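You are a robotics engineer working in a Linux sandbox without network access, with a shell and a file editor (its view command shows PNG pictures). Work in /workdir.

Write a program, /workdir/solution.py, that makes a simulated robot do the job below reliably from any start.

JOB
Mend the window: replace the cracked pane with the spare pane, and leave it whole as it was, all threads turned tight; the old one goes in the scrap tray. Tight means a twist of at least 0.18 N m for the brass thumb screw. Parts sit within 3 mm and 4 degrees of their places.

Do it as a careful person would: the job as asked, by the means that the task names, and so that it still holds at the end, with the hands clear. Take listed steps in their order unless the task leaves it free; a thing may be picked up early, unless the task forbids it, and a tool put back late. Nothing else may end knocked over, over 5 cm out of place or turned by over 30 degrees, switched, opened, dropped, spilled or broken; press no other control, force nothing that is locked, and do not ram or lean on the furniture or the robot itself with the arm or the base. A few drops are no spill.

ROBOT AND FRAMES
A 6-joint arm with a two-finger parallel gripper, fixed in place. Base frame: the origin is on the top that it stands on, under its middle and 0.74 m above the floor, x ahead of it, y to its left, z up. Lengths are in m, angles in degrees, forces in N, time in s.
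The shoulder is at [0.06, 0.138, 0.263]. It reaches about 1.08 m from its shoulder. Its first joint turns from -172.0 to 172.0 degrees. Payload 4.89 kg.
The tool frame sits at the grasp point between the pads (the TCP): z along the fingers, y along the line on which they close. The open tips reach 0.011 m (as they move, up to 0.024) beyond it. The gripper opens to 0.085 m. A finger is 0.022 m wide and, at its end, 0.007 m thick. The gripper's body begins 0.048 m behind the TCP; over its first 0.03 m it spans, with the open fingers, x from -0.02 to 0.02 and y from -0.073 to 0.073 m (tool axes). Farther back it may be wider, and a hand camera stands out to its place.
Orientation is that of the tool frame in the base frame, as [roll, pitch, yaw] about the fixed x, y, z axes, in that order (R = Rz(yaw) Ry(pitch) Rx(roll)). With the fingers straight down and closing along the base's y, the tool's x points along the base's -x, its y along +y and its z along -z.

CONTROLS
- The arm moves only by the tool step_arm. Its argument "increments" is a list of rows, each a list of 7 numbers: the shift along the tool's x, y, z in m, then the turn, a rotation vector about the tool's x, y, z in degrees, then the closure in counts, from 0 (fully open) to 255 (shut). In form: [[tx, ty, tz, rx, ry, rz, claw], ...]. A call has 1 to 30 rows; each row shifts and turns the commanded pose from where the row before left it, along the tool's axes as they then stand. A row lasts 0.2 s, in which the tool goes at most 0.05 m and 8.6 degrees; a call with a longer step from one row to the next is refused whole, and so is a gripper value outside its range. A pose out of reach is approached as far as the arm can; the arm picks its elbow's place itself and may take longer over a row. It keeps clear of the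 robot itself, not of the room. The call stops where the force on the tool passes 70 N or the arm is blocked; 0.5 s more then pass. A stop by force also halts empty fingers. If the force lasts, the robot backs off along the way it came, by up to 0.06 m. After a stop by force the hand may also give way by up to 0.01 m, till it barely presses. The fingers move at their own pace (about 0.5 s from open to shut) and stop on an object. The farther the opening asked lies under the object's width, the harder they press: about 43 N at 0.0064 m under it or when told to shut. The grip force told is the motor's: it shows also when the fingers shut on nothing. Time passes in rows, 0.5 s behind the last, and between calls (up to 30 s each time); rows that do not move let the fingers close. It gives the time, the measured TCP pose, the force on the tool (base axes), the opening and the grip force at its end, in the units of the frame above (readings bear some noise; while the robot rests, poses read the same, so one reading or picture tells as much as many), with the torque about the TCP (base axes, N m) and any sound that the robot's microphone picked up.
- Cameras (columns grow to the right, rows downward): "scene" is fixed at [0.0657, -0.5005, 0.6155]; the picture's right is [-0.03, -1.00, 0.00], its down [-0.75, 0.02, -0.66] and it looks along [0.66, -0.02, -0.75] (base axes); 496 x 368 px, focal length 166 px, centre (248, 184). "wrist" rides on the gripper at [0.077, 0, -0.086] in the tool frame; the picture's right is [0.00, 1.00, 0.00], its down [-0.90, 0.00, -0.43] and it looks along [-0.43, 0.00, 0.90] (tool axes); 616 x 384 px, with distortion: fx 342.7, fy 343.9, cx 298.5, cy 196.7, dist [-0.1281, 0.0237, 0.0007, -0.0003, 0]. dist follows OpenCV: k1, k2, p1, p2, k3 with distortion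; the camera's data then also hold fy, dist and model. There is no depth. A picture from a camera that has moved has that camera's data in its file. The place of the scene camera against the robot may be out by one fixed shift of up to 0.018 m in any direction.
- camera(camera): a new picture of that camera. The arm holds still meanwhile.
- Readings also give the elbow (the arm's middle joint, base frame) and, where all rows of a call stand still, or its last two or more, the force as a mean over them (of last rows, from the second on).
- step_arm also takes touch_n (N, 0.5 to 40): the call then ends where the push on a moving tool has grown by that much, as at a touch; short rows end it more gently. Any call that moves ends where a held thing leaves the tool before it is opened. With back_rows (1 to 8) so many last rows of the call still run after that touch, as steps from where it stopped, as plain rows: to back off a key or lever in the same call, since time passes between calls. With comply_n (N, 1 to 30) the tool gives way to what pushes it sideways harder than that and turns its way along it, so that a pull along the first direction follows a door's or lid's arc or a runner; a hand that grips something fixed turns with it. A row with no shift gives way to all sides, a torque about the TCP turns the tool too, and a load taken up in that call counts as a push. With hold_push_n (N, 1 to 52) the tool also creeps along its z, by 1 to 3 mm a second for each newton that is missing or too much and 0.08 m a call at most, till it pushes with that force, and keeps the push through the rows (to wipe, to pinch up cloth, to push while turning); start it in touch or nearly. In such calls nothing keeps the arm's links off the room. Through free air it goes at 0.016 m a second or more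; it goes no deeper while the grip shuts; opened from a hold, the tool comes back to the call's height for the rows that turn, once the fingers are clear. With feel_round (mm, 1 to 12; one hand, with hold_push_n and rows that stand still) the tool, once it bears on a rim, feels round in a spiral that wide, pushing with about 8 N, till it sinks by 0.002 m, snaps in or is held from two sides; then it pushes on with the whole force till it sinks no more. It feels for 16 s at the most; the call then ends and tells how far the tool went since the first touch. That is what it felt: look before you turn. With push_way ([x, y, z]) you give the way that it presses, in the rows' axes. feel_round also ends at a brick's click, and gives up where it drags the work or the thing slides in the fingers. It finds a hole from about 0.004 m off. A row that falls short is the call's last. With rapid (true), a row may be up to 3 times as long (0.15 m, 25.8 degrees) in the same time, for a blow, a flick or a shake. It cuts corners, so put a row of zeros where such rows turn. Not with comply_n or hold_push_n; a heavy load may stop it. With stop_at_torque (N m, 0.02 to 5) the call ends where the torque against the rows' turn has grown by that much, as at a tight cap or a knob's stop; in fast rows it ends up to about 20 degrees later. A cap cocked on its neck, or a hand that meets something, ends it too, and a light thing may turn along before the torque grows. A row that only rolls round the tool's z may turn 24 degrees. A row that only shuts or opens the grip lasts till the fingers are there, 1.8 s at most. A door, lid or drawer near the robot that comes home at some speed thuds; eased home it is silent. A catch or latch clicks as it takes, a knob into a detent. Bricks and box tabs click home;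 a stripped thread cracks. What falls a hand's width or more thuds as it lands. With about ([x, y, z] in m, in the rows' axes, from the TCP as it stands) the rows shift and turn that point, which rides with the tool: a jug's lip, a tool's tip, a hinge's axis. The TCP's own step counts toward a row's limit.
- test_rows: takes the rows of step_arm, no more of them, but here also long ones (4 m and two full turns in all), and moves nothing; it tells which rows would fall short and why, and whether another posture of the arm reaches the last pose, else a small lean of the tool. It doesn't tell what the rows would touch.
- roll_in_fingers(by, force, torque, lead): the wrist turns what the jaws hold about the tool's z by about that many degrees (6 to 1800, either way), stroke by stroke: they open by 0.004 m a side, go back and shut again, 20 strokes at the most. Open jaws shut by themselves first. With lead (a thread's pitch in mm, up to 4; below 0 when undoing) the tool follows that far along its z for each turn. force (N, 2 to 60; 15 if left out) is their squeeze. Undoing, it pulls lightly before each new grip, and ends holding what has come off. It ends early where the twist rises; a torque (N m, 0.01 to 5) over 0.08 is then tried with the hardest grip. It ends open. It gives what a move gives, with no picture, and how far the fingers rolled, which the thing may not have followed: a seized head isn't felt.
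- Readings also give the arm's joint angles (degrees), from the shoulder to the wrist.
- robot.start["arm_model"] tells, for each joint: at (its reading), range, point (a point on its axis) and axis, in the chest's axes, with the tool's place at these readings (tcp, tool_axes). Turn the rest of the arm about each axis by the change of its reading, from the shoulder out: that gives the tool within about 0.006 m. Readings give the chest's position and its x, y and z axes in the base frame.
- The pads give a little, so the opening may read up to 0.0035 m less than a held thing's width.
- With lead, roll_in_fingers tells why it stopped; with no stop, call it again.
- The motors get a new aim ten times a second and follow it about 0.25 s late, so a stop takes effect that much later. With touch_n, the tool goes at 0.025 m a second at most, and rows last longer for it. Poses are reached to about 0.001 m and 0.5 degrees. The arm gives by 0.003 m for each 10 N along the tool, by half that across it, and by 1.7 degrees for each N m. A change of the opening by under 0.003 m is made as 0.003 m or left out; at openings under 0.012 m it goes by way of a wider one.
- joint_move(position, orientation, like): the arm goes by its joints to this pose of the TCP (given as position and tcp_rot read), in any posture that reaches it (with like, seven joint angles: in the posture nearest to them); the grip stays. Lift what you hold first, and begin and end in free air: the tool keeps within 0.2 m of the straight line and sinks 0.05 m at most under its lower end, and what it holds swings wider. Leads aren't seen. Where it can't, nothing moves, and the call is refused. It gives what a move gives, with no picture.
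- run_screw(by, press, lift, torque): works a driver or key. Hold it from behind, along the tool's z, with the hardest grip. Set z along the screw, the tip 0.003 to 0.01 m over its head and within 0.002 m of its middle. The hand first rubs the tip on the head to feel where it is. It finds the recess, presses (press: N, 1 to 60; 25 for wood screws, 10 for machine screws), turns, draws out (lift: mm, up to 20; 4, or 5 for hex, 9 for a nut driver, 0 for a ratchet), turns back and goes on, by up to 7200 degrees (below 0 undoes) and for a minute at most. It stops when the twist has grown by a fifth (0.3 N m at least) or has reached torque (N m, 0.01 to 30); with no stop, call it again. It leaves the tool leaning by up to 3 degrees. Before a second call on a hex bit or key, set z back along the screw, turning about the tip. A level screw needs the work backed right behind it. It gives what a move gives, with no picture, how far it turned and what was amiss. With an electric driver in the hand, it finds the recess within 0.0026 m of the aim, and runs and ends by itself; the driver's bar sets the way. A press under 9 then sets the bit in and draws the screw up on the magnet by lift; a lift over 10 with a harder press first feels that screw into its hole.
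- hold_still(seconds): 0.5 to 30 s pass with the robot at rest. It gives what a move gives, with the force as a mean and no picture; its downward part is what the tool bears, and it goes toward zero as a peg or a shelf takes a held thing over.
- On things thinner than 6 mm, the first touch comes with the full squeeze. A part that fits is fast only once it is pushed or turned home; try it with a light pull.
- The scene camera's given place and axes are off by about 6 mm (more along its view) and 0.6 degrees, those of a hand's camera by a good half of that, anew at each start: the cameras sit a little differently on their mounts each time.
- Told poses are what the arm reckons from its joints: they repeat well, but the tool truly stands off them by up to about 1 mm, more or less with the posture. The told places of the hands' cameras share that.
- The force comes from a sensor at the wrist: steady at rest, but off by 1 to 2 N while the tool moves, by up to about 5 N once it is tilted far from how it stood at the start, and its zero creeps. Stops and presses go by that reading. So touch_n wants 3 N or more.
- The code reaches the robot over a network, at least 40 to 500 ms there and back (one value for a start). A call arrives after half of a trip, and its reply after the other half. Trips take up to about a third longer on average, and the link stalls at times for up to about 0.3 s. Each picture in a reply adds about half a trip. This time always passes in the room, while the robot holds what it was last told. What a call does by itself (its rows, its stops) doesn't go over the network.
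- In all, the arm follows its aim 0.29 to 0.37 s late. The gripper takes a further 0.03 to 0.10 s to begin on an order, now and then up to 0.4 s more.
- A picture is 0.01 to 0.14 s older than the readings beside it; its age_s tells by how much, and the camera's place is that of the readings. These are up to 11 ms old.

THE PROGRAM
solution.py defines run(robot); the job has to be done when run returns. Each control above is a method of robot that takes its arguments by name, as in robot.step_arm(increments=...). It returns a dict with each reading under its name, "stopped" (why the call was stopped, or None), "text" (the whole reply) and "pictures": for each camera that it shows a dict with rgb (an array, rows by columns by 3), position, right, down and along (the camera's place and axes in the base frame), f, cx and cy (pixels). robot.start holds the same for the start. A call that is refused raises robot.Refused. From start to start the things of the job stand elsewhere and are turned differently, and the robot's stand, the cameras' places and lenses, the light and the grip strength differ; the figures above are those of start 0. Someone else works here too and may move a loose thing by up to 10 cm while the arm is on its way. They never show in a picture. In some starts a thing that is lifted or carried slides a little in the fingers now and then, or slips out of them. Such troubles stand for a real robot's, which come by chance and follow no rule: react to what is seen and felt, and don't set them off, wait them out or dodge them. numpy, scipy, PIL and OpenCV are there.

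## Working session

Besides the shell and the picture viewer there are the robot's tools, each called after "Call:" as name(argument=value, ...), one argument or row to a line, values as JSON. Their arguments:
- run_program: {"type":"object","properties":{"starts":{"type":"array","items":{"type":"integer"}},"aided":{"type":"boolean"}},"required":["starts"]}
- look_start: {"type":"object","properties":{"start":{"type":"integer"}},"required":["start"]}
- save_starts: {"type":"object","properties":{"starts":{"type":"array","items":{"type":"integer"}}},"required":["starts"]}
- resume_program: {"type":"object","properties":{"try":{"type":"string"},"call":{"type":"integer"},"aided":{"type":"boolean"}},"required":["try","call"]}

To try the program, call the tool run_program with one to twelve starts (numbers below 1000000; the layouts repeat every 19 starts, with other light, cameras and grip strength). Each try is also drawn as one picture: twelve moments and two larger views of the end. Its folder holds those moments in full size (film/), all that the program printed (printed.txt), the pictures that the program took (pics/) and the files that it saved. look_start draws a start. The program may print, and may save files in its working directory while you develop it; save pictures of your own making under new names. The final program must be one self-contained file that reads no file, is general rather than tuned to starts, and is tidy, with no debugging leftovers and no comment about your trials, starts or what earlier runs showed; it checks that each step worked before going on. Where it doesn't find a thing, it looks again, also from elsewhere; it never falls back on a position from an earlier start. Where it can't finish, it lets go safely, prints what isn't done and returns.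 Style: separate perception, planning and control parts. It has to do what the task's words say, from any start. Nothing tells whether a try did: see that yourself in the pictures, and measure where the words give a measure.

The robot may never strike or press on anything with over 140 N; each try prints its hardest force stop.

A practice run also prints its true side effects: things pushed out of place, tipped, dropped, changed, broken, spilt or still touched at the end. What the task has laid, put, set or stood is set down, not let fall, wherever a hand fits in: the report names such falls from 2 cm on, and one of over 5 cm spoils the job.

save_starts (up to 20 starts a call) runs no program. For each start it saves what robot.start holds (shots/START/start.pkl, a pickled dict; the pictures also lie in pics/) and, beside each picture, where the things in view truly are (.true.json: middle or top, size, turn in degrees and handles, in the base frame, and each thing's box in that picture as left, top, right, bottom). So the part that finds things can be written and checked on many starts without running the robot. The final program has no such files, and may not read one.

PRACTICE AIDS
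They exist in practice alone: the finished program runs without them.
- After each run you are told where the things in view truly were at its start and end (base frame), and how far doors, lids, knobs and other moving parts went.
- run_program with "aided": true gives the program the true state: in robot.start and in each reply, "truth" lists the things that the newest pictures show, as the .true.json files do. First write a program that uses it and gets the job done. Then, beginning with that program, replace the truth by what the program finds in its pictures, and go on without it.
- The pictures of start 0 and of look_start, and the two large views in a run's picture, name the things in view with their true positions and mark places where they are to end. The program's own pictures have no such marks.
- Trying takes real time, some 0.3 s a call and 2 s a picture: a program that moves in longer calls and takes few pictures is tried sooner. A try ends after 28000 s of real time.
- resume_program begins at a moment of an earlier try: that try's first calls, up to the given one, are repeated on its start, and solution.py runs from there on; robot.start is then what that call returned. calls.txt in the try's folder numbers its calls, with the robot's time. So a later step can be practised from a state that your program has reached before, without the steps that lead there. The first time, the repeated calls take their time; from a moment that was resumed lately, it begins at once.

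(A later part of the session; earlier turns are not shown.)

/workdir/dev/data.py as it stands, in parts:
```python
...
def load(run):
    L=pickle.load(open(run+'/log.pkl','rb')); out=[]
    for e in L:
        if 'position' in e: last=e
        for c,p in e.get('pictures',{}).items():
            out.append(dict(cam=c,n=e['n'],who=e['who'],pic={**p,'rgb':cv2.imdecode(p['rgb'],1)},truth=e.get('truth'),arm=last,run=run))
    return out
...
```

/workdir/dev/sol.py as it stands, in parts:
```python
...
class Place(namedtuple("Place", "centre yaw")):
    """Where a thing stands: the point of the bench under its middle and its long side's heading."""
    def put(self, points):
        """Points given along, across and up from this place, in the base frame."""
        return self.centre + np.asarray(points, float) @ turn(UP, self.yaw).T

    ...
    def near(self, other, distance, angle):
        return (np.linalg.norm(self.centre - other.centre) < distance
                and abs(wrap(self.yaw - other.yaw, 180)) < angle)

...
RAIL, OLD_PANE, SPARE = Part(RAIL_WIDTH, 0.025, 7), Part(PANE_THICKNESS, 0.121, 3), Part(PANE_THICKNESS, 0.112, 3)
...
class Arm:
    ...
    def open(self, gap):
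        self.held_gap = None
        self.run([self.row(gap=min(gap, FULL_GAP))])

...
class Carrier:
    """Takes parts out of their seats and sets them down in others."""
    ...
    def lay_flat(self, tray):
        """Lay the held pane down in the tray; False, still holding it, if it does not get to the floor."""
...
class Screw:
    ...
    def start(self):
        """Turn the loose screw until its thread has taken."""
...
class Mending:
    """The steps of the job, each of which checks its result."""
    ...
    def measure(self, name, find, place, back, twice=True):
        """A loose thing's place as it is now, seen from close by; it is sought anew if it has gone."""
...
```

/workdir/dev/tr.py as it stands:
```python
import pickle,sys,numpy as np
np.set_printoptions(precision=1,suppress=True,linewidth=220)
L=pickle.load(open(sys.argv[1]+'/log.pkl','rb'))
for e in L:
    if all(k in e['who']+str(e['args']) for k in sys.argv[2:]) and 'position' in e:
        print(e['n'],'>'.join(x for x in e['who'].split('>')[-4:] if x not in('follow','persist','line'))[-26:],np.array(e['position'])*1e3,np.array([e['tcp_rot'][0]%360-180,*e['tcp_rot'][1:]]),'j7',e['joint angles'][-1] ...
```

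```bash
cd /workdir && cat > dev/fault.py <<'EOF'


# ---- development fault injection (wrong beliefs only) ----
_SP={0:(0.314,-0.188),2:(0.443,-0.2),3:(0.253,-0.182),4:(0.194,-0.345),6:(0.274,0.258),8:(0.251,-0.252),11:(0.183,-0.275),12:(0.312,-0.285),15:(0.27,-0.237),1:(0.143,-0.318),18:(0.202,-0.306),13:(0.16,-0.343)}
_run2=run
def run(robot):
    sp=[t for t in robot.start['truth'] if t['name']=='spare pane'][0]['centre']
    lay=min(_SP,key=lambda k:np.hypot(_SP[k][0]-sp[0],_SP[k][1]-sp[1]))
    g=globals(); done=set()
    def once(k):
        if k in done: return False
        done.add(k); return True
    def sh(p,d): return Place(p.put([*d,0]),p.yaw)
    if lay in (0,2,6,1):
        fr=g['find_rail']; g['find_rail']=lambda v,h: None if v.lens[0,0]<260 else fr(v,h)
    if lay in (2,1):
        ft=g['find_tray']; g['find_tray']=lambda v: None if v.lens[0,0]<260 else ft(v)
    take=Carrier.take; lay_flat=Carrier.lay_flat; measure=Mending.measure
    def take2(s,part,seat):
        d={(3,SPARE):(0,0.02),(4,SPARE):(0.03,0),(8,SPARE):(0,0.07),(12,RAIL):(0.03,0),(18,RAIL):(0,0.03)}.get((lay,part))
        if d and seat.floor<0.1 and once('take'): seat=seat._replace(place=sh(seat.place,d))
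        return take(s,part,seat)
    def lay2(s,tray):
        d={15:(0,0.06),13:(-0.05,0)}.get(lay)
        return lay_flat(s,sh(tray,d) if d and once('lay') else tray)
    def measure2(s,name,find,place,*a,**k):
        if lay in (8,11) and (name!='head rail' or not place.near(s.sash,0.03,20)) and once(name): place=sh(place,(0.06,0.08) if lay==8 else (-0.07,-0.07))
        return measure(s,name,find,place,*a,**k)
    Carrier.take=take2; Carrier.lay_flat=lay2; Mending.measure=measure2
    print('layout',lay, 'f', robot.start['pictures']['scene']['f'], robot.start['pictures']['wrist']['f'])
    _run2(robot)
EOF
cat dev/sol.py dev/log.py dev/fault.py > solution.py; python3 -c "import solution"
```

```text
(no output)
```

Call:
run_program(
  starts=[0,1,2,3,4,6,8,11,12,18],
  aided=true,
)

```text
start 0: the program ran to its end; ended at 903 s after 355 calls; force stops 0; side effects: none; picture: runs/018_start0/film.png
truly, at the start (base frame, m): glass pane middle [0.34, -0.58, 0.103], turned 90.0 degrees; spare pane middle [0.314, -0.188, 0.076], turned 100.0 degrees; sash head rail middle [0.34, -0.52, 0.177], turned 90.0 degrees; brass thumb screw middle [0.34, -0.649, 0.185], turned 90.0 degrees; brass thumb screw middle [0.34, -0.391, 0.185], turned 90.0 degrees; cracked pane middle [0.34, -0.46, 0.103], turned 90.0 degrees; tray top [0.32, -0.83, 0.004], turned 90.0 degrees
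truly, at the end (base frame, m): glass pane middle [0.34, -0.58, 0.103], turned 90.0 degrees; spare pane middle [0.34, -0.46, 0.103], turned 90.0 degrees; sash head rail middle [0.339, -0.52, 0.177], turned 90.0 degrees; brass thumb screw middle [0.34, -0.649, 0.185], turned -50.0 degrees; brass thumb screw middle [0.34, -0.391, 0.185], turned -27.0 degrees; cracked pane middle [0.319, -0.864, 0.006], turned -180.0 degrees; tray top [0.32, -0.832, 0.004], turned 90.0 degrees; scrap tray middle [0.32, -0.832, 0.018], turned 90.0 degrees
layout 0 f 166.2 342.7
The window is mended.

start 1: the program ran to its end; ended at 844 s after 356 calls; force stops 0; side effects: none; picture: runs/018_start1/film.png
truly, at the start (base frame, m): glass pane middle [0.19, -0.63, 0.103], turned 90.0 degrees; spare pane middle [0.143, -0.318, 0.076], turned 81.0 degrees; sash head rail middle [0.19, -0.57, 0.177], turned 90.0 degrees; brass thumb screw middle [0.19, -0.699, 0.185], turned 90.0 degrees; brass thumb screw middle [0.19, -0.441, 0.185], turned 90.0 degrees; cracked pane middle [0.19, -0.51, 0.103], turned 90.0 degrees; tray top [0.17, -0.88, 0.004], turned 90.0 degrees
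truly, at the end (base frame, m): glass pane middle [0.19, -0.63, 0.103], turned 90.0 degrees; spare pane middle [0.19, -0.51, 0.103], turned 90.0 degrees; sash head rail middle [0.19, -0.571, 0.177], turned 90.0 degrees; brass thumb screw middle [0.19, -0.699, 0.184], turned -32.0 degrees; brass thumb screw middle [0.19, -0.441, 0.184], turned -37.0 degrees; cracked pane middle [0.17, -0.914, 0.006], turned 0.0 degrees; tray top [0.17, -0.881, 0.004], turned 90.0 degrees; pane holder middle [0.143, -0.318, 0.02], turned 81.0 degrees; screw block middle [0.25, -0.28, 0.016], turned 90.0 degrees
layout 1 f 190.0 342.7
The window is mended.

start 2: the program ran to its end; ended at 905 s after 354 calls; force stops 0; side effects: none; picture: runs/018_start2/film.png
truly, at the start (base frame, m): glass pane middle [0.523, 0.156, 0.103], turned -135.0 degrees; spare pane middle [0.443, -0.2, 0.076], turned -147.0 degrees; sash head rail middle [0.481, 0.113, 0.177], turned -135.0 degrees; brass thumb screw middle [0.572, 0.204, 0.185], turned -135.0 degrees; brass thumb screw middle [0.39, 0.022, 0.185], turned -135.0 degrees; cracked pane middle [0.438, 0.071, 0.103], turned -135.0 degrees; tray top [0.714, 0.318, 0.004], turned -135.0 degrees
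truly, at the end (base frame, m): glass pane middle [0.523, 0.156, 0.103], turned -135.0 degrees; spare pane middle [0.438, 0.07, 0.103], turned -135.0 degrees; sash head rail middle [0.481, 0.113, 0.177], turned -135.0 degrees; brass thumb screw middle [0.572, 0.204, 0.184], turned 103.0 degrees; brass thumb screw middle [0.39, 0.022, 0.185], turned 113.0 degrees; cracked pane middle [0.739, 0.341, 0.006], turned 135.0 degrees; tray top [0.715, 0.319, 0.004], turned -135.0 degrees; scrap tray middle [0.715, 0.319, 0.018], turned -135.0 degrees
layout 2 f 226.4 342.7
The window is mended.

start 3: the program ran to its end; ended at 826 s after 372 calls; force stops 0; side effects: none; picture: runs/018_start3/film.png
truly, at the start (base frame, m): glass pane middle [0.34, -0.58, 0.103], turned 90.0 degrees; spare pane middle [0.253, -0.182, 0.076], turned 98.0 degrees; sash head rail middle [0.34, -0.52, 0.177], turned 90.0 degrees; brass thumb screw middle [0.34, -0.649, 0.185], turned 90.0 degrees; brass thumb screw middle [0.34, -0.391, 0.185], turned 90.0 degrees; cracked pane middle [0.34, -0.46, 0.103], turned 90.0 degrees; tray top [0.32, -0.83, 0.004], turned 90.0 degrees
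truly, at the end (base frame, m): glass pane middle [0.34, -0.58, 0.103], turned 90.0 degrees; spare pane middle [0.34, -0.46, 0.103], turned 90.0 degrees; sash head rail middle [0.34, -0.52, 0.177], turned 90.0 degrees; brass thumb screw middle [0.34, -0.649, 0.185], turned -46.0 degrees; brass thumb screw middle [0.34, -0.391, 0.185], turned -32.0 degrees; cracked pane middle [0.317, -0.864, 0.006], turned -180.0 degrees; tray top [0.32, -0.832, 0.004], turned 90.0 degrees; scrap tray middle [0.32, -0.832, 0.018], turned 90.0 degrees
layout 3 f 203.6 342.7
The window is mended.

start 4: the program ran to its end; ended at 1278 s after 594 calls; force stops 0; side effects: none; picture: runs/018_start4/film.png
truly, at the start (base frame, m): glass pane middle [0.34, -0.58, 0.103], turned 90.0 degrees; spare pane middle [0.194, -0.345, 0.076], turned 86.0 degrees; sash head rail middle [0.34, -0.52, 0.177], turned 90.0 degrees; brass thumb screw middle [0.34, -0.649, 0.185], turned 90.0 degrees; brass thumb screw middle [0.34, -0.391, 0.185], turned 90.0 degrees; cracked pane middle [0.34, -0.46, 0.103], turned 90.0 degrees; tray top [0.32, -0.83, 0.004], turned 90.0 degrees; window sash leaflet middle [0.018, -0.876, 0.133], turned 78.0 degrees
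truly, at the end (base frame, m): glass pane middle [0.34, -0.58, 0.103], turned 90.0 degrees; spare pane middle [0.34, -0.46, 0.103], turned 90.0 degrees; sash head rail middle [0.34, -0.52, 0.177], turned 90.0 degrees; brass thumb screw middle [0.34, -0.649, 0.185], turned -42.0 degrees; brass thumb screw middle [0.34, -0.391, 0.185], turned -30.0 degrees; cracked pane middle [0.319, -0.865, 0.006], turned 180.0 degrees; tray top [0.32, -0.832, 0.004], turned 90.0 degrees; scrap tray middle [0.32, -0.832, 0.018], turned 90.0 degrees
layout 4 f 172.6 342.7
The window is mended.

start 6: the program ran to its end; ended at 805 s after 353 calls; force stops 0; side effects: none; picture: runs/018_start6/film.png
truly, at the start (base frame, m): glass pane middle [0.11, 0.63, 0.103], turned -90.0 degrees; spare pane middle [0.274, 0.258, 0.076], turned -107.0 degrees; sash head rail middle [0.11, 0.57, 0.177], turned -90.0 degrees; brass thumb screw middle [0.11, 0.699, 0.185], turned -90.0 degrees; brass thumb screw middle [0.11, 0.441, 0.185], turned -90.0 degrees; cracked pane middle [0.11, 0.51, 0.103], turned -90.0 degrees; tray top [0.13, 0.88, 0.004], turned -90.0 degrees
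truly, at the end (base frame, m): glass pane middle [0.11, 0.63, 0.103], turned -90.0 degrees; spare pane middle [0.11, 0.511, 0.103], turned -90.0 degrees; sash head rail middle [0.11, 0.57, 0.177], turned -90.0 degrees; brass thumb screw middle [0.11, 0.699, 0.184], turned 139.0 degrees; brass thumb screw middle [0.11, 0.441, 0.184], turned 137.0 degrees; cracked pane middle [0.13, 0.913, 0.006], turned -180.0 degrees; tray top [0.13, 0.881, 0.004], turned -90.0 degrees; screw block middle [0.05, 0.28, 0.016], turned -90.0 degrees; pane holder middle [0.272, 0.258, 0.02], turned -107.0 degrees
layout 6 f 201.0 342.7
The window is mended.

start 8: the program ran to its end; ended at 907 s after 368 calls; force stops 0; side effects: none; picture: runs/018_start8/film.png
truly, at the start (base frame, m): glass pane middle [0.29, -0.58, 0.103], turned 90.0 degrees; spare pane middle [0.251, -0.252, 0.076], turned 98.0 degrees; sash head rail middle [0.29, -0.52, 0.177], turned 90.0 degrees; brass thumb screw middle [0.29, -0.649, 0.184], turned 90.0 degrees; brass thumb screw middle [0.29, -0.391, 0.184], turned 90.0 degrees; cracked pane middle [0.29, -0.46, 0.103], turned 90.0 degrees; tray top [0.27, -0.83, 0.004], turned 90.0 degrees
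truly, at the end (base frame, m): glass pane middle [0.29, -0.58, 0.103], turned 90.0 degrees; spare pane middle [0.29, -0.46, 0.103], turned 90.0 degrees; sash head rail middle [0.29, -0.52, 0.177], turned 90.0 degrees; brass thumb screw middle [0.29, -0.649, 0.184], turned -37.0 degrees; brass thumb screw middle [0.29, -0.391, 0.184], turned -36.0 degrees; cracked pane middle [0.272, -0.863, 0.006], turned -180.0 degrees; tray top [0.27, -0.831, 0.004], turned 90.0 degrees; scrap tray middle [0.27, -0.831, 0.017], turned 90.0 degrees
layout 8 f 225.8 342.7
The window is mended.

start 11: the program ran to its end; ended at 877 s after 353 calls; force stops 0; side effects: none; picture: runs/018_start11/film.png
truly, at the start (base frame, m): glass pane middle [0.289, -0.629, 0.103], turned 90.0 degrees; spare pane middle [0.183, -0.275, 0.076], turned 110.0 degrees; sash head rail middle [0.289, -0.569, 0.177], turned 90.0 degrees; brass thumb screw middle [0.289, -0.698, 0.184], turned 90.0 degrees; brass thumb screw middle [0.289, -0.44, 0.184], turned 90.0 degrees; cracked pane middle [0.289, -0.509, 0.103], turned 90.0 degrees; tray top [0.269, -0.879, 0.004], turned 90.0 degrees
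truly, at the end (base frame, m): glass pane middle [0.289, -0.629, 0.103], turned 90.0 degrees; spare pane middle [0.289, -0.51, 0.103], turned 90.0 degrees; sash head rail middle [0.289, -0.57, 0.177], turned 90.0 degrees; brass thumb screw middle [0.289, -0.698, 0.184], turned -38.0 degrees; brass thumb screw middle [0.289, -0.44, 0.184], turned -32.0 degrees; cracked pane middle [0.267, -0.913, 0.006], turned -180.0 degrees; tray top [0.269, -0.881, 0.004], turned 90.0 degrees; scrap tray middle [0.269, -0.881, 0.017], turned 90.0 degrees; window sash leaflet middle [0.003, -0.891, 0.133], turned 75.0 degrees
layout 11 f 229.0 342.7
The window is mended.

start 12: the program ran to its end; ended at 891 s after 402 calls; force stops 1, the hardest at 70 N; side effects: none; picture: runs/018_start12/film.png
truly, at the start (base frame, m): glass pane middle [0.453, 0.085, 0.103], turned -135.0 degrees; spare pane middle [0.312, -0.285, 0.076], turned -150.0 degrees; sash head rail middle [0.41, 0.042, 0.177], turned -135.0 degrees; brass thumb screw middle [0.501, 0.134, 0.185], turned -135.0 degrees; brass thumb screw middle [0.319, -0.049, 0.185], turned -135.0 degrees; cracked pane middle [0.368, 0.0, 0.103], turned -135.0 degrees; tray top [0.643, 0.247, 0.004], turned -135.0 degrees
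truly, at the end (base frame, m): glass pane middle [0.453, 0.085, 0.103], turned -135.0 degrees; spare pane middle [0.368, 0.0, 0.103], turned -135.0 degrees; sash head rail middle [0.411, 0.043, 0.177], turned -135.0 degrees; brass thumb screw middle [0.501, 0.134, 0.184], turned 93.0 degrees; brass thumb screw middle [0.319, -0.049, 0.185], turned 109.0 degrees; cracked pane middle [0.667, 0.272, 0.006], turned 135.0 degrees; tray top [0.645, 0.249, 0.004], turned -135.0 degrees; window sash leaflet middle [0.757, 0.05, 0.133], turned -132.0 degrees; scrap tray middle [0.645, 0.249, 0.018], turned -135.0 degrees
layout 12 f 187.3 342.7
The window is mended.

start 18: the program ran to its end; ended at 885 s after 431 calls; force stops 0; side effects: none; picture: runs/018_start18/film.png
truly, at the start (base frame, m): glass pane middle [0.29, -0.63, 0.103], turned 90.0 degrees; spare pane middle [0.202, -0.306, 0.076], turned 112.0 degrees; sash head rail middle [0.29, -0.57, 0.177], turned 90.0 degrees; brass thumb screw middle [0.29, -0.699, 0.184], turned 90.0 degrees; brass thumb screw middle [0.29, -0.441, 0.184], turned 90.0 degrees; cracked pane middle [0.29, -0.51, 0.103], turned 90.0 degrees; tray top [0.27, -0.88, 0.004], turned 90.0 degrees; window sash leaflet middle [-0.043, -0.825, 0.133], turned 73.0 degrees
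truly, at the end (base frame, m): glass pane middle [0.29, -0.63, 0.103], turned 90.0 degrees; spare pane middle [0.29, -0.51, 0.103], turned 90.0 degrees; sash head rail middle [0.29, -0.57, 0.177], turned 90.0 degrees; brass thumb screw middle [0.29, -0.699, 0.184], turned -27.0 degrees; brass thumb screw middle [0.29, -0.441, 0.184], turned -52.0 degrees; cracked pane middle [0.268, -0.914, 0.006], turned 180.0 degrees; tray top [0.27, -0.882, 0.004], turned 90.0 degrees; pane holder middle [0.202, -0.305, 0.02], turned 112.0 degrees; screw block middle [0.35, -0.28, 0.016], turned 90.0 degrees
layout 18 f 212.0 342.7
The window is mended.
```

```bash
cd /workdir && python3 dev/st.py runs/018_* | cut -c1-150 && python3 dev/inhand.py runs/018_* | cut -c1-200
```

```text
== runs/018_start0 calls 356 t 903.1 grip 43.6 dabs pane 2 rail 2 slides 5 out 4 undo 14 start 4 seek 0 meas 8 takes 4 maxF 11 tw [0.23, 0.43, 0.33, 0
== runs/018_start1 calls 357 t 844.4 grip 36.3 dabs pane 2 rail 2 slides 5 out 4 undo 14 start 4 seek 0 meas 8 takes 4 maxF 10 tw [0.31, 0.38, 0.11, 0
== runs/018_start11 calls 354 t 876.7 grip 42.4 dabs pane 2 rail 2 slides 5 out 4 undo 14 start 4 seek 0 meas 9 takes 4 maxF 10 tw [0.4, 0.38, 0.34, 0
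== runs/018_start12 calls 403 t 890.8 grip 30.7 dabs pane 2 rail 5 slides 5 out 4 undo 14 start 4 seek 0 meas 10 takes 5 maxF 12 tw [0.45, 0.24, 0.19,
   220 refit_rail>persist>attempt>take2>take>grip ['stopped in row 1: the force on the tool passed its limit at 70 N (the readings are from after the 
== runs/018_start18 calls 432 t 885.3 grip 30.4 dabs pane 17 rail 2 slides 4 out 4 undo 14 start 4 seek 0 meas 10 takes 4 maxF 29 tw [0.39, 0.21, 0.24
== runs/018_start2 calls 355 t 904.4 grip 30.2 dabs pane 4 rail 2 slides 5 out 4 undo 14 start 4 seek 0 meas 8 takes 4 maxF 12 tw [0.33, 0.4, 0.33, 0.
== runs/018_start3 calls 373 t 826.4 grip 36.5 dabs pane 2 rail 2 slides 5 out 4 undo 14 start 4 seek 0 meas 10 takes 4 maxF 10 tw [0.19, 0.38, 0.31, 
== runs/018_start4 calls 595 t 1277.8 grip 36.5 dabs pane 49 rail 2 slides 8 out 4 undo 14 start 4 seek 0 meas 10 takes 5 maxF 13 tw [0.19, 0.27, 0.35
== runs/018_start6 calls 354 t 804.9 grip 38.5 dabs pane 2 rail 2 slides 5 out 3 undo 14 start 4 seek 0 meas 8 takes 4 maxF 10 tw [0.34, 0.44, 0.28, 0
== runs/018_start8 calls 369 t 906.6 grip 34.2 dabs pane 2 rail 2 slides 5 out 4 undo 14 start 4 seek 0 meas 10 takes 5 maxF 10 tw [0.35, 0.3, 0.17, 0
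== runs/018_start0
   192 492.2 MOVED pane holder [ 0.313 -0.188  0.02 ] [ 0.316 -0.188  0.02 ] 100.0 0 tcp [ 0.3149 -0.1882  0.124 ]
== runs/018_start1
   190 442.7 spare pane was [ 0.7 -0.  48.2] inhand [-0.2  0.2 52.3] tilt 0 z 0.3313 [0.214, 0.343] grip 32.3
== runs/018_start11
== runs/018_start12
   134 315.8 sash head rail was [ 0.8 -0.4 10.2] inhand [ 0.6 -0.2  8.8] tilt 0 z 0.0238 [0.0, 0.03] grip 29.3
   220 ['stopped in row 1: the force on the tool passed its limit at 70 N (the readings are from after the stop); the commanded pose is now the measured one']
   259 LEFT glass pane [0.453 0.085 0.103] -135.0 0 tcp [0.4285 0.0633 0.2064]
   268 602.2 sash head rail was [-2.2 -0.   7.9] inhand [-0.8  0.2  8.6] tilt 1 z 0.1936 [0.167, 0.203] grip 29.7
== runs/018_start18
   177 394.8 spare pane was [ 0.8 -0.2 48.2] inhand [ 0.6 -0.4 79.4] tilt 0 z 0.1674 [0.023, 0.152] grip 27.1
== runs/018_start2
   153 389.1 cracked pane was [ 0.2 -0.2 57.7] inhand [ 0.3 -0.9 64.2] tilt 0 z 0.2492 [0.121, 0.25] grip 26.6
   157 401.3 cracked pane was [ 0.3 -0.9 64.2] inhand [ 0.9  0.5 64.1] tilt 0 z 0.3391 [0.211, 0.339] grip 26.5
   188 482.2 spare pane was [ 1.  -0.7 47.6] inhand [-0.4 -0.3 47.4] tilt 0 z 0.2984 [0.187, 0.316] grip 26.2
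   201 511.5 spare pane was [-0.4 -0.3 47.4] inhand [ 0.5 -0.4 51.9] tilt 0 z 0.2199 [0.103, 0.232] grip 27.4
== runs/018_start3
   155 346.1 cracked pane was [-0.2  0.9 58.4] inhand [-0.1 -0.6 58.3] tilt 15 z 0.3412 [0.222, 0.348] grip 32.4
== runs/018_start4
== runs/018_start6
   184 413.6 MOVED pane holder [0.275 0.258 0.02 ] [0.272 0.258 0.02 ] -107.0 0 tcp [0.2722 0.2584 0.1247]
== runs/018_start8
   158 392.0 cracked pane was [-1.7  0.3 58.3] inhand [-0.1  0.4 58.4] tilt 0 z 0.3404 [0.218, 0.347] grip 30.2
   160 399.6 cracked pane was [-0.1  0.4 58.4] inhand [-1.5 -0.7 58.3] tilt 14 z 0.3403 [0.22, 0.348] grip 30.3
   202 496.8 MOVED pane holder [ 0.249 -0.252  0.02 ] [ 0.252 -0.252  0.02 ] 98.0 0 tcp [ 0.252  -0.2492  0.1243]
```

```bash
cd /workdir && python3 dev/tr.py runs/018_start12 refit_rail | sed -n 1,22p | cut -c1-200; echo; python3 dev/tr.py runs/018_start18 fit_spare | sed -n 6,30p | cut -c1-200; python3 dev/tr.py runs/018_start18 fit_spare | tail -28 | head -18 | cut -c1-200
```

```text
204 look>travel>rise [367.8   0.8 340.1] [   0.3    0.3 -134.9] j7 -71.0 [-1.4, -0.2, -0.1] [0.01, -0.2, -0.02] g 21.8 
205 measure>look>travel [326.7 141.9 340.2] [  0.    0.1 -45.1] j7 -133.3 [-0.8, 0.0, 0.2] [0.01, -0.11, -0.03] g 21.9 
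207 measure>look>travel [326.7 141.8 339.8] [ -0.2   0.1 147.3] j7 34.3 [-0.9, -0.3, 0.3] [0.04, -0.14, -0.04] g 21.6 
208 measure>look>travel [326.7 141.9 339.7] [ -0.2   0.1 135.5] j7 46.1 [-1.2, -0.6, 0.4] [0.09, -0.17, -0.01] g 21.7 
213 take2>take>reach_down>open [326.7 141.9 340.5] [ -0.2   0.1 135.1] j7 46.5 [-1.3, 0.2, 0.4] [-0.01, -0.2, -0.02] g 0.1 
214 each_down>come_over>travel [290.6 120.  340.5] [  -0.1   -8.1 -134.6] j7 -43.0 [-0.8, 0.8, 0.0] [-0.14, -0.1, -0.01] g 0.0 
215 each_down>come_over>travel [290.6 119.5 105.2] [  -0.2   -8.2 -135.1] j7 -42.6 [-0.4, 0.4, 0.7] [-0.09, -0.08, -0.02] g 0.0 
216 take>reach_down [291.2 119.9  24.8] [   0.2   -8.1 -135.1] j7 -42.2 [-0.5, 0.2, 0.8] [-0.04, -0.08, -0.03] g 0.0 
217 reach_down>settle [291.8 121.   24.8] [   0.2   -8.1 -135.1] j7 -42.0 [-1.1, 0.4, 1.1] [-0.07, -0.16, -0.01] g 0.1 
218 reach_down>settle [291.1 119.6  24.7] [  -0.4   -7.7 -135.1] j7 -42.9 [-1.0, 0.1, 0.7] [-0.02, -0.13, -0.03] g 0.1 
219 reach_down>settle [290.4 120.2  24.6] [   0.2   -8.1 -134.6] j7 -42.6 [-0.7, 0.6, 0.4] [-0.09, -0.1, -0.02] g 0.0 
220 attempt>take2>take>grip [290.3 120.7  26.3] [   0.    -8.1 -134.6] j7 -42.7 [-0.3, 0.2, 2.0] [-0.05, -0.11, -0.04] g 29.4 STOP
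221 take>slide [289.8 120.3  60.6] [   0.2   -8.2 -134.6] j7 -42.5 [-0.7, 0.7, -2.9] [-0.18, -0.03, -0.04] g 30.1 
222 set_down>feel_into>rise [289.3 120.5 244.7] [   0.2   -8.3 -134.6] j7 -42.5 [-0.5, 0.5, -2.7] [-0.15, 0.0, -0.05] g 29.9 
223 feel_into>come_over>travel [410.6  41.5 244.7] [  -0.2   -7.9 -135.1] j7 -55.5 [-0.7, 0.1, -2.0] [-0.09, -0.05, -0.03] g 29.0 
224 feel_into>come_over>travel [410.2  42.9 219.3] [   0.2   -8.  -134.6] j7 -55.6 [-0.9, 0.7, -2.0] [-0.17, -0.08, -0.03] g 30.3 
225 set_down>feel_into [409.7  42.4 195.4] [   0.1   -8.  -135.1] j7 -55.2 [-0.7, 0.9, -1.4] [-0.24, 0.02, -0.01] g 29.9 
226 set_down>feel_into [409.2  42.1 190.8] [  -0.1   -8.1 -135.1] j7 -55.3 [-0.9, 0.7, -1.3] [-0.2, -0.03, 0.01] g 29.9 STOP
227 _into>held_from_both_sides [409.3  42.9 191.2] [   0.3   -8.  -135.3] j7 -54.9 [3.5, -2.3, -1.8] [-0.24, -0.1, -0.07] g 30.0 
228 _into>held_from_both_sides [410.6  41.5 190.9] [  -0.4   -8.1 -134.8] j7 -55.7 [-2.8, 4.1, -1.2] [-0.05, 0.13, 0.13] g 29.8 
229 _into>held_from_both_sides [409.7  42.3 191. ] [  -0.1   -8.1 -135.1] j7 -55.2 [-0.6, 0.6, -2.0] [-0.18, 0.03, 0.0] g 29.7 
230 set_down>slide [409.7  42.2 190.8] [  -0.1   -8.1 -135.1] j7 -55.2 [-0.9, 0.5, -2.4] [-0.18, 0.0, -0.01] g 29.8 STOP

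173 each_down>come_over>travel [ 203.6 -305.7  205.2] [  0.1   0.  112.2] j7 -20.3 [1.4, -0.6, -0.5] [0.08, 0.2, 0.02] g 0.0 
174 take>reach_down [ 203.6 -305.9  125.2] [ -0.4   0.1 112.2] j7 -20.7 [0.0, -1.1, -0.2] [0.14, 0.0, 0.02] g 0.0 
175 reach_down>settle [ 202.7 -305.9  124.2] [  0.1  -0.1 112.2] j7 -20.5 [1.0, -0.7, -0.8] [0.1, 0.15, 0.01] g 0.2 
176 attempt>take2>take>grip [ 202.6 -305.7  124.2] [  0.1  -0.1 112.2] j7 -20.5 [0.5, 0.5, -0.7] [0.01, 0.12, 0.0] g 26.8 
177 take>slide [ 202.8 -305.5  167.4] [  0.1  -0.1 112.2] j7 -20.5 [1.0, -0.6, -2.7] [0.09, 0.14, -0.01] g 27.1 
178 look>travel>rise [ 202.5 -305.7  332. ] [  0.   -0.1 112.2] j7 -20.5 [0.3, 0.2, -2.5] [-0.03, 0.03, -0.03] g 26.5 
179 find_foot>look>travel [ 375.7 -510.2  330.6] [ 0.  -0.2 90.3] j7 18.5 [0.6, 0.2, -1.9] [-0.03, 0.07, 0.0] g 27.2 
181 feel_into>come_over>travel [ 289.1 -513.   330.8] [ 0.  -0.3 89.9] j7 10.4 [1.0, -0.1, -2.6] [0.02, 0.14, 0.0] g 27.0 
182 feel_into>come_over>travel [ 290.8 -512.6  310.7] [ 0.   0.4 89.9] j7 10.6 [0.8, 11.0, 26.3] [0.17, 0.19, -0.01] g 26.6 
183 set_down>feel_into [ 290.7 -513.   310.3] [ 0.   0.5 89.9] j7 10.5 [1.0, 0.7, 0.5] [0.05, 0.08, 0.01] g 26.6 STOP
184 set_down>feel_into [ 290.6 -514.2  313.8] [-0.1  0.  89.9] j7 10.4 [1.1, -0.4, -2.9] [0.07, 0.15, -0.01] g 26.5 
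185 feel_into>settle [ 289.5 -513.4  314.5] [-0.1  0.  89.9] j7 10.4 [0.7, -0.4, -2.7] [0.04, 0.08, 0.0] g 26.9 
186 set_down>feel_into [ 289.6 -513.2  310.8] [-0.1  0.1 89.9] j7 10.4 [1.3, -0.6, -1.0] [0.11, 0.17, 0.0] g 26.4 STOP
187 set_down>feel_into [ 289.8 -513.2  314.5] [ 0.   0.  89.9] j7 10.4 [0.7, -0.9, -1.7] [0.13, 0.09, 0.0] g 26.9 
188 feel_into>settle [ 289.7 -513.1  315.3] [ 0.5  0.  90.5] j7 10.1 [0.5, -0.1, -2.0] [0.01, 0.06, 0.01] g 27.3 
189 feel_into>settle [ 290.9 -513.2  314.8] [ 0.   0.  89.9] j7 10.5 [0.8, -0.3, -1.7] [0.02, 0.1, -0.01] g 27.1 
190 feel_into>settle [ 289.8 -513.2  314.7] [-0.1 -0.5 90. ] j7 10.3 [1.2, -0.7, -2.3] [0.09, 0.16, 0.01] g 27.4 
191 set_down>feel_into [ 289.8 -513.4  311.4] [-0.1 -0.4 90. ] j7 10.3 [0.4, -0.3, -0.5] [0.07, 0.06, 0.0] g 26.9 STOP
192 set_down>feel_into [ 289.5 -513.2  315. ] [-0.1 -0.5 90. ] j7 10.3 [0.6, -0.5, -2.1] [0.06, 0.08, 0.0] g 26.7 
193 feel_into>settle [ 289.4 -513.9  315.9] [ 0.  0. 90.] j7 10.3 [0.6, -0.3, -2.9] [0.02, 0.08, -0.01] g 26.8 
194 set_down>feel_into [ 289.6 -514.2  310.8] [ 0.  0. 90.] j7 10.3 [0.3, -0.1, -0.5] [0.05, 0.03, 0.03] g 26.9 STOP
195 set_down>feel_into [ 289.8 -514.   314.6] [ 0.  0. 90.] j7 10.3 [0.3, 0.0, -2.6] [-0.01, 0.03, 0.0] g 26.3 
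196 feel_into>settle [ 288.8 -513.   315.4] [-0.1  0.  90. ] j7 10.2 [0.9, -0.9, -2.8] [0.14, 0.11, 0.0] g 26.1 
197 set_down>feel_into [ 288.8 -513.1  310.7] [ 0.  0. 90.] j7 10.3 [0.9, 0.1, -0.1] [0.04, 0.12, 0.0] g 26.6 STOP
198 set_down>feel_into [ 288.8 -513.2  314.4] [ 0.  0. 90.] j7 10.3 [1.1, 0.3, -2.2] [-0.05, 0.15, -0.02] g 26.4 
229 feel_into>settle [ 289.6 -513.2  315.1] [-0.1 -0.5 90. ] j7 10.3 [1.0, -0.8, -2.0] [0.12, 0.14, 0.0] g 27.2 
230 feel_into>settle [ 289.5 -514.3  314.9] [ 0.  0. 90.] j7 10.3 [1.6, -1.0, -2.6] [0.15, 0.23, 0.0] g 26.7 
231 feel_into>settle [ 289.5 -513.2  314.5] [ 0.  0. 90.] j7 10.3 [1.5, -0.7, -2.2] [0.1, 0.21, 0.01] g 27.0 
232 set_down>feel_into [ 289.6 -513.5  310.7] [ 0.   0.1 90. ] j7 10.3 [0.7, -0.7, 0.4] [0.13, 0.1, 0.01] g 27.0 STOP
233 set_down>feel_into [ 289.6 -513.4  314.4] [ 0.  0. 90.] j7 10.3 [1.0, -0.4, -2.3] [0.06, 0.14, 0.0] g 26.9 
234 feel_into>settle [ 290.9 -512.3  315.4] [ 0.  0. 90.] j7 10.5 [0.4, -0.7, -2.2] [0.09, 0.06, 0.0] g 27.1 
235 set_down>feel_into [ 290.8 -512.5  310.5] [ 0.   0.1 90. ] j7 10.5 [0.9, -0.1, -0.1] [0.04, 0.13, -0.01] g 26.7 STOP
236 set_down>feel_into [ 290.7 -512.2  314.5] [ 0.  0. 90.] j7 10.5 [0.9, -0.5, -1.8] [0.06, 0.12, -0.01] g 26.5 
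237 feel_into>settle [ 289.7 -512.4  314.5] [ 0.  0. 90.] j7 10.4 [0.7, 0.0, -1.9] [0.0, 0.11, -0.01] g 26.9 
238 feel_into>settle [ 289.8 -512.3  314.5] [ 0.  0. 90.] j7 10.4 [0.8, -0.2, -1.9] [0.02, 0.11, -0.01] g 26.6 
239 feel_into>settle [ 289.9 -511.1  315. ] [-0.1 -0.5 90. ] j7 10.3 [0.9, -0.4, -2.0] [0.06, 0.13, 0.0] g 26.7 
240 set_down>feel_into [ 290.6 -511.4  290.9] [ 0.  -0.4 90. ] j7 10.4 [0.6, 0.7, -0.9] [0.31, 0.07, 0.03] g 26.6 
241 set_down>feel_into [ 290.3 -510.9  266.5] [ 0.  -0.1 90. ] j7 10.4 [0.9, 1.3, -1.0] [0.3, 0.12, 0.01] g 26.5 
242 set_down>feel_into [ 290.2 -511.4  264.6] [ 0.  -0.2 90. ] j7 10.4 [0.3, 1.1, -1.3] [0.32, 0.05, 0.01] g 26.5 
243 set_down>slide [ 290.1 -511.2  219.9] [ 0.   0.3 90. ] j7 10.4 [0.9, -0.1, -1.7] [0.0, 0.12, 0.02] g 26.7 
244 set_down>slide [ 290.1 -511.5  182.3] [ 0.   0.3 90. ] j7 10.5 [1.2, -0.1, 0.0] [0.13, 0.17, 0.0] g 26.4 STOP
245 set_down>slide [ 290.1 -511.4  182.2] [ 0.   0.3 90. ] j7 10.5 [1.6, 0.1, 0.2] [0.0, 0.24, 0.0] g 27.2 STOP
246 set_down>slide [ 290.2 -511.3  182.2] [ 0.   0.3 90. ] j7 10.5 [1.4, 0.4, 0.2] [0.02, 0.2, 0.0] g 27.5 STOP
```

```bash
cd /workdir && python3 - <<'EOF'
import pickle,glob,numpy as np
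g=[]
for f in sorted(glob.glob('runs/01[678]_*')):
    L=pickle.load(open(f+'/log.pkl','rb'))
    g+=[(round(e['position'][2]*1e3,1),round(e['tcp_rot'][1]),e['force'][2]) for e in L if 'refit_rail' in e['who'] and e['who'].endswith('take>grip')]
    d=[round((e['position'][2]-.112)*1e3,1) for e in L if 'fit_spare' in e['who'] and 'feel_into' in e['who'] and e.get('stopped')]
    if d: print(f,d[:16])
print(g)
for f in sorted(glob.glob('runs/01[0-4]_*')):
    try: L=pickle.load(open(f+'/log.pkl','rb'))
    except Exception: continue
    d=[]
    for e in L:
        if isinstance(e,dict) and e.get('stopped') and 'position' in e:
            for t in e.get('truth',[]):
                if t['name']=='spare pane' and 0.15<t['foot_top_z'][0]<0.18:
                    gl=[u for u in L[0]['truth'] if u['name']=='cracked pane'][0]
                    d.append((t['foot_top_z'][0],*np.round((np.array(t['centre'])-gl['centre'])[:2]*1e3).astype(int).tolist()))
    if d: print(f,d[:8])
EOF
```

```text
runs/018_start18 [198.3, 198.8, 199.4, 198.8, 198.7, 198.6, 199.2, 199.1, 198.8, 198.7, 198.7, 198.7, 198.7, 198.5]
runs/018_start2 [160.7, 161.0]
runs/018_start4 [168.0, 168.2, 167.8, 167.6, 167.8, 167.8, 167.9, 168.0, 167.8, 167.8, 167.7, 167.6, 167.5, 167.8, 167.4, 167.5]
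[(24.9, 0, 0.3), (25.0, 0, 0.2), (24.5, 0, -0.1), (25.1, 0, 0.7), (24.6, 0, 0.2), (25.0, 0, 0.3), (25.2, 0, 0.1), (24.4, 0, 1.2), (24.7, 0, 1.0), (25.0, 0, 0.2), (25.4, 0, 1.9), (25.0, 0, 0.8), (25.6, 0, 12.4), (25.4, 0, 0.1), (25.6, 0, 0.6), (25.3, 0, -0.8), (25.6, 0, 2.8), (25.6, 0, 0.4), (24.8, 0, 0.6), (25.3, 0, -0.2), (25.1, 0, 0.3), (24.6, 0, 0.4), (25.0, 0, -0.2), (24.7, 0, 0.6), (25.1, 0, 0.3), (25.4, 0, 0.3), (24.8, 0, 0.2), (25.2, 0, 0.3), (26.3, -8, 2.0), (187.9, 0, 0.9), (25.1, 0, -0.5), (24.6, 0, 0.4), (25.6, 0, -0.1), (25.1, 0, 0.4), (24.5, 0, 0.8), (25.3, 0, -0.7)]
runs/011_start3 [(0.162, 0, 1)]
runs/011_start4 [(0.161, 0, 0)]
runs/011_start8 [(0.161, 0, 2)]
runs/012_start26 [(0.161, 0, 1)]
runs/014_start21 [(0.163, 1, 0), (0.16, 0, 0), (0.162, 1, 0), (0.161, 1, 1), (0.16, 0, 0)]
runs/014_start9 [(0.162, 1, -1), (0.162, 2, -2), (0.162, 1, -1), (0.161, 0, -1)]
```

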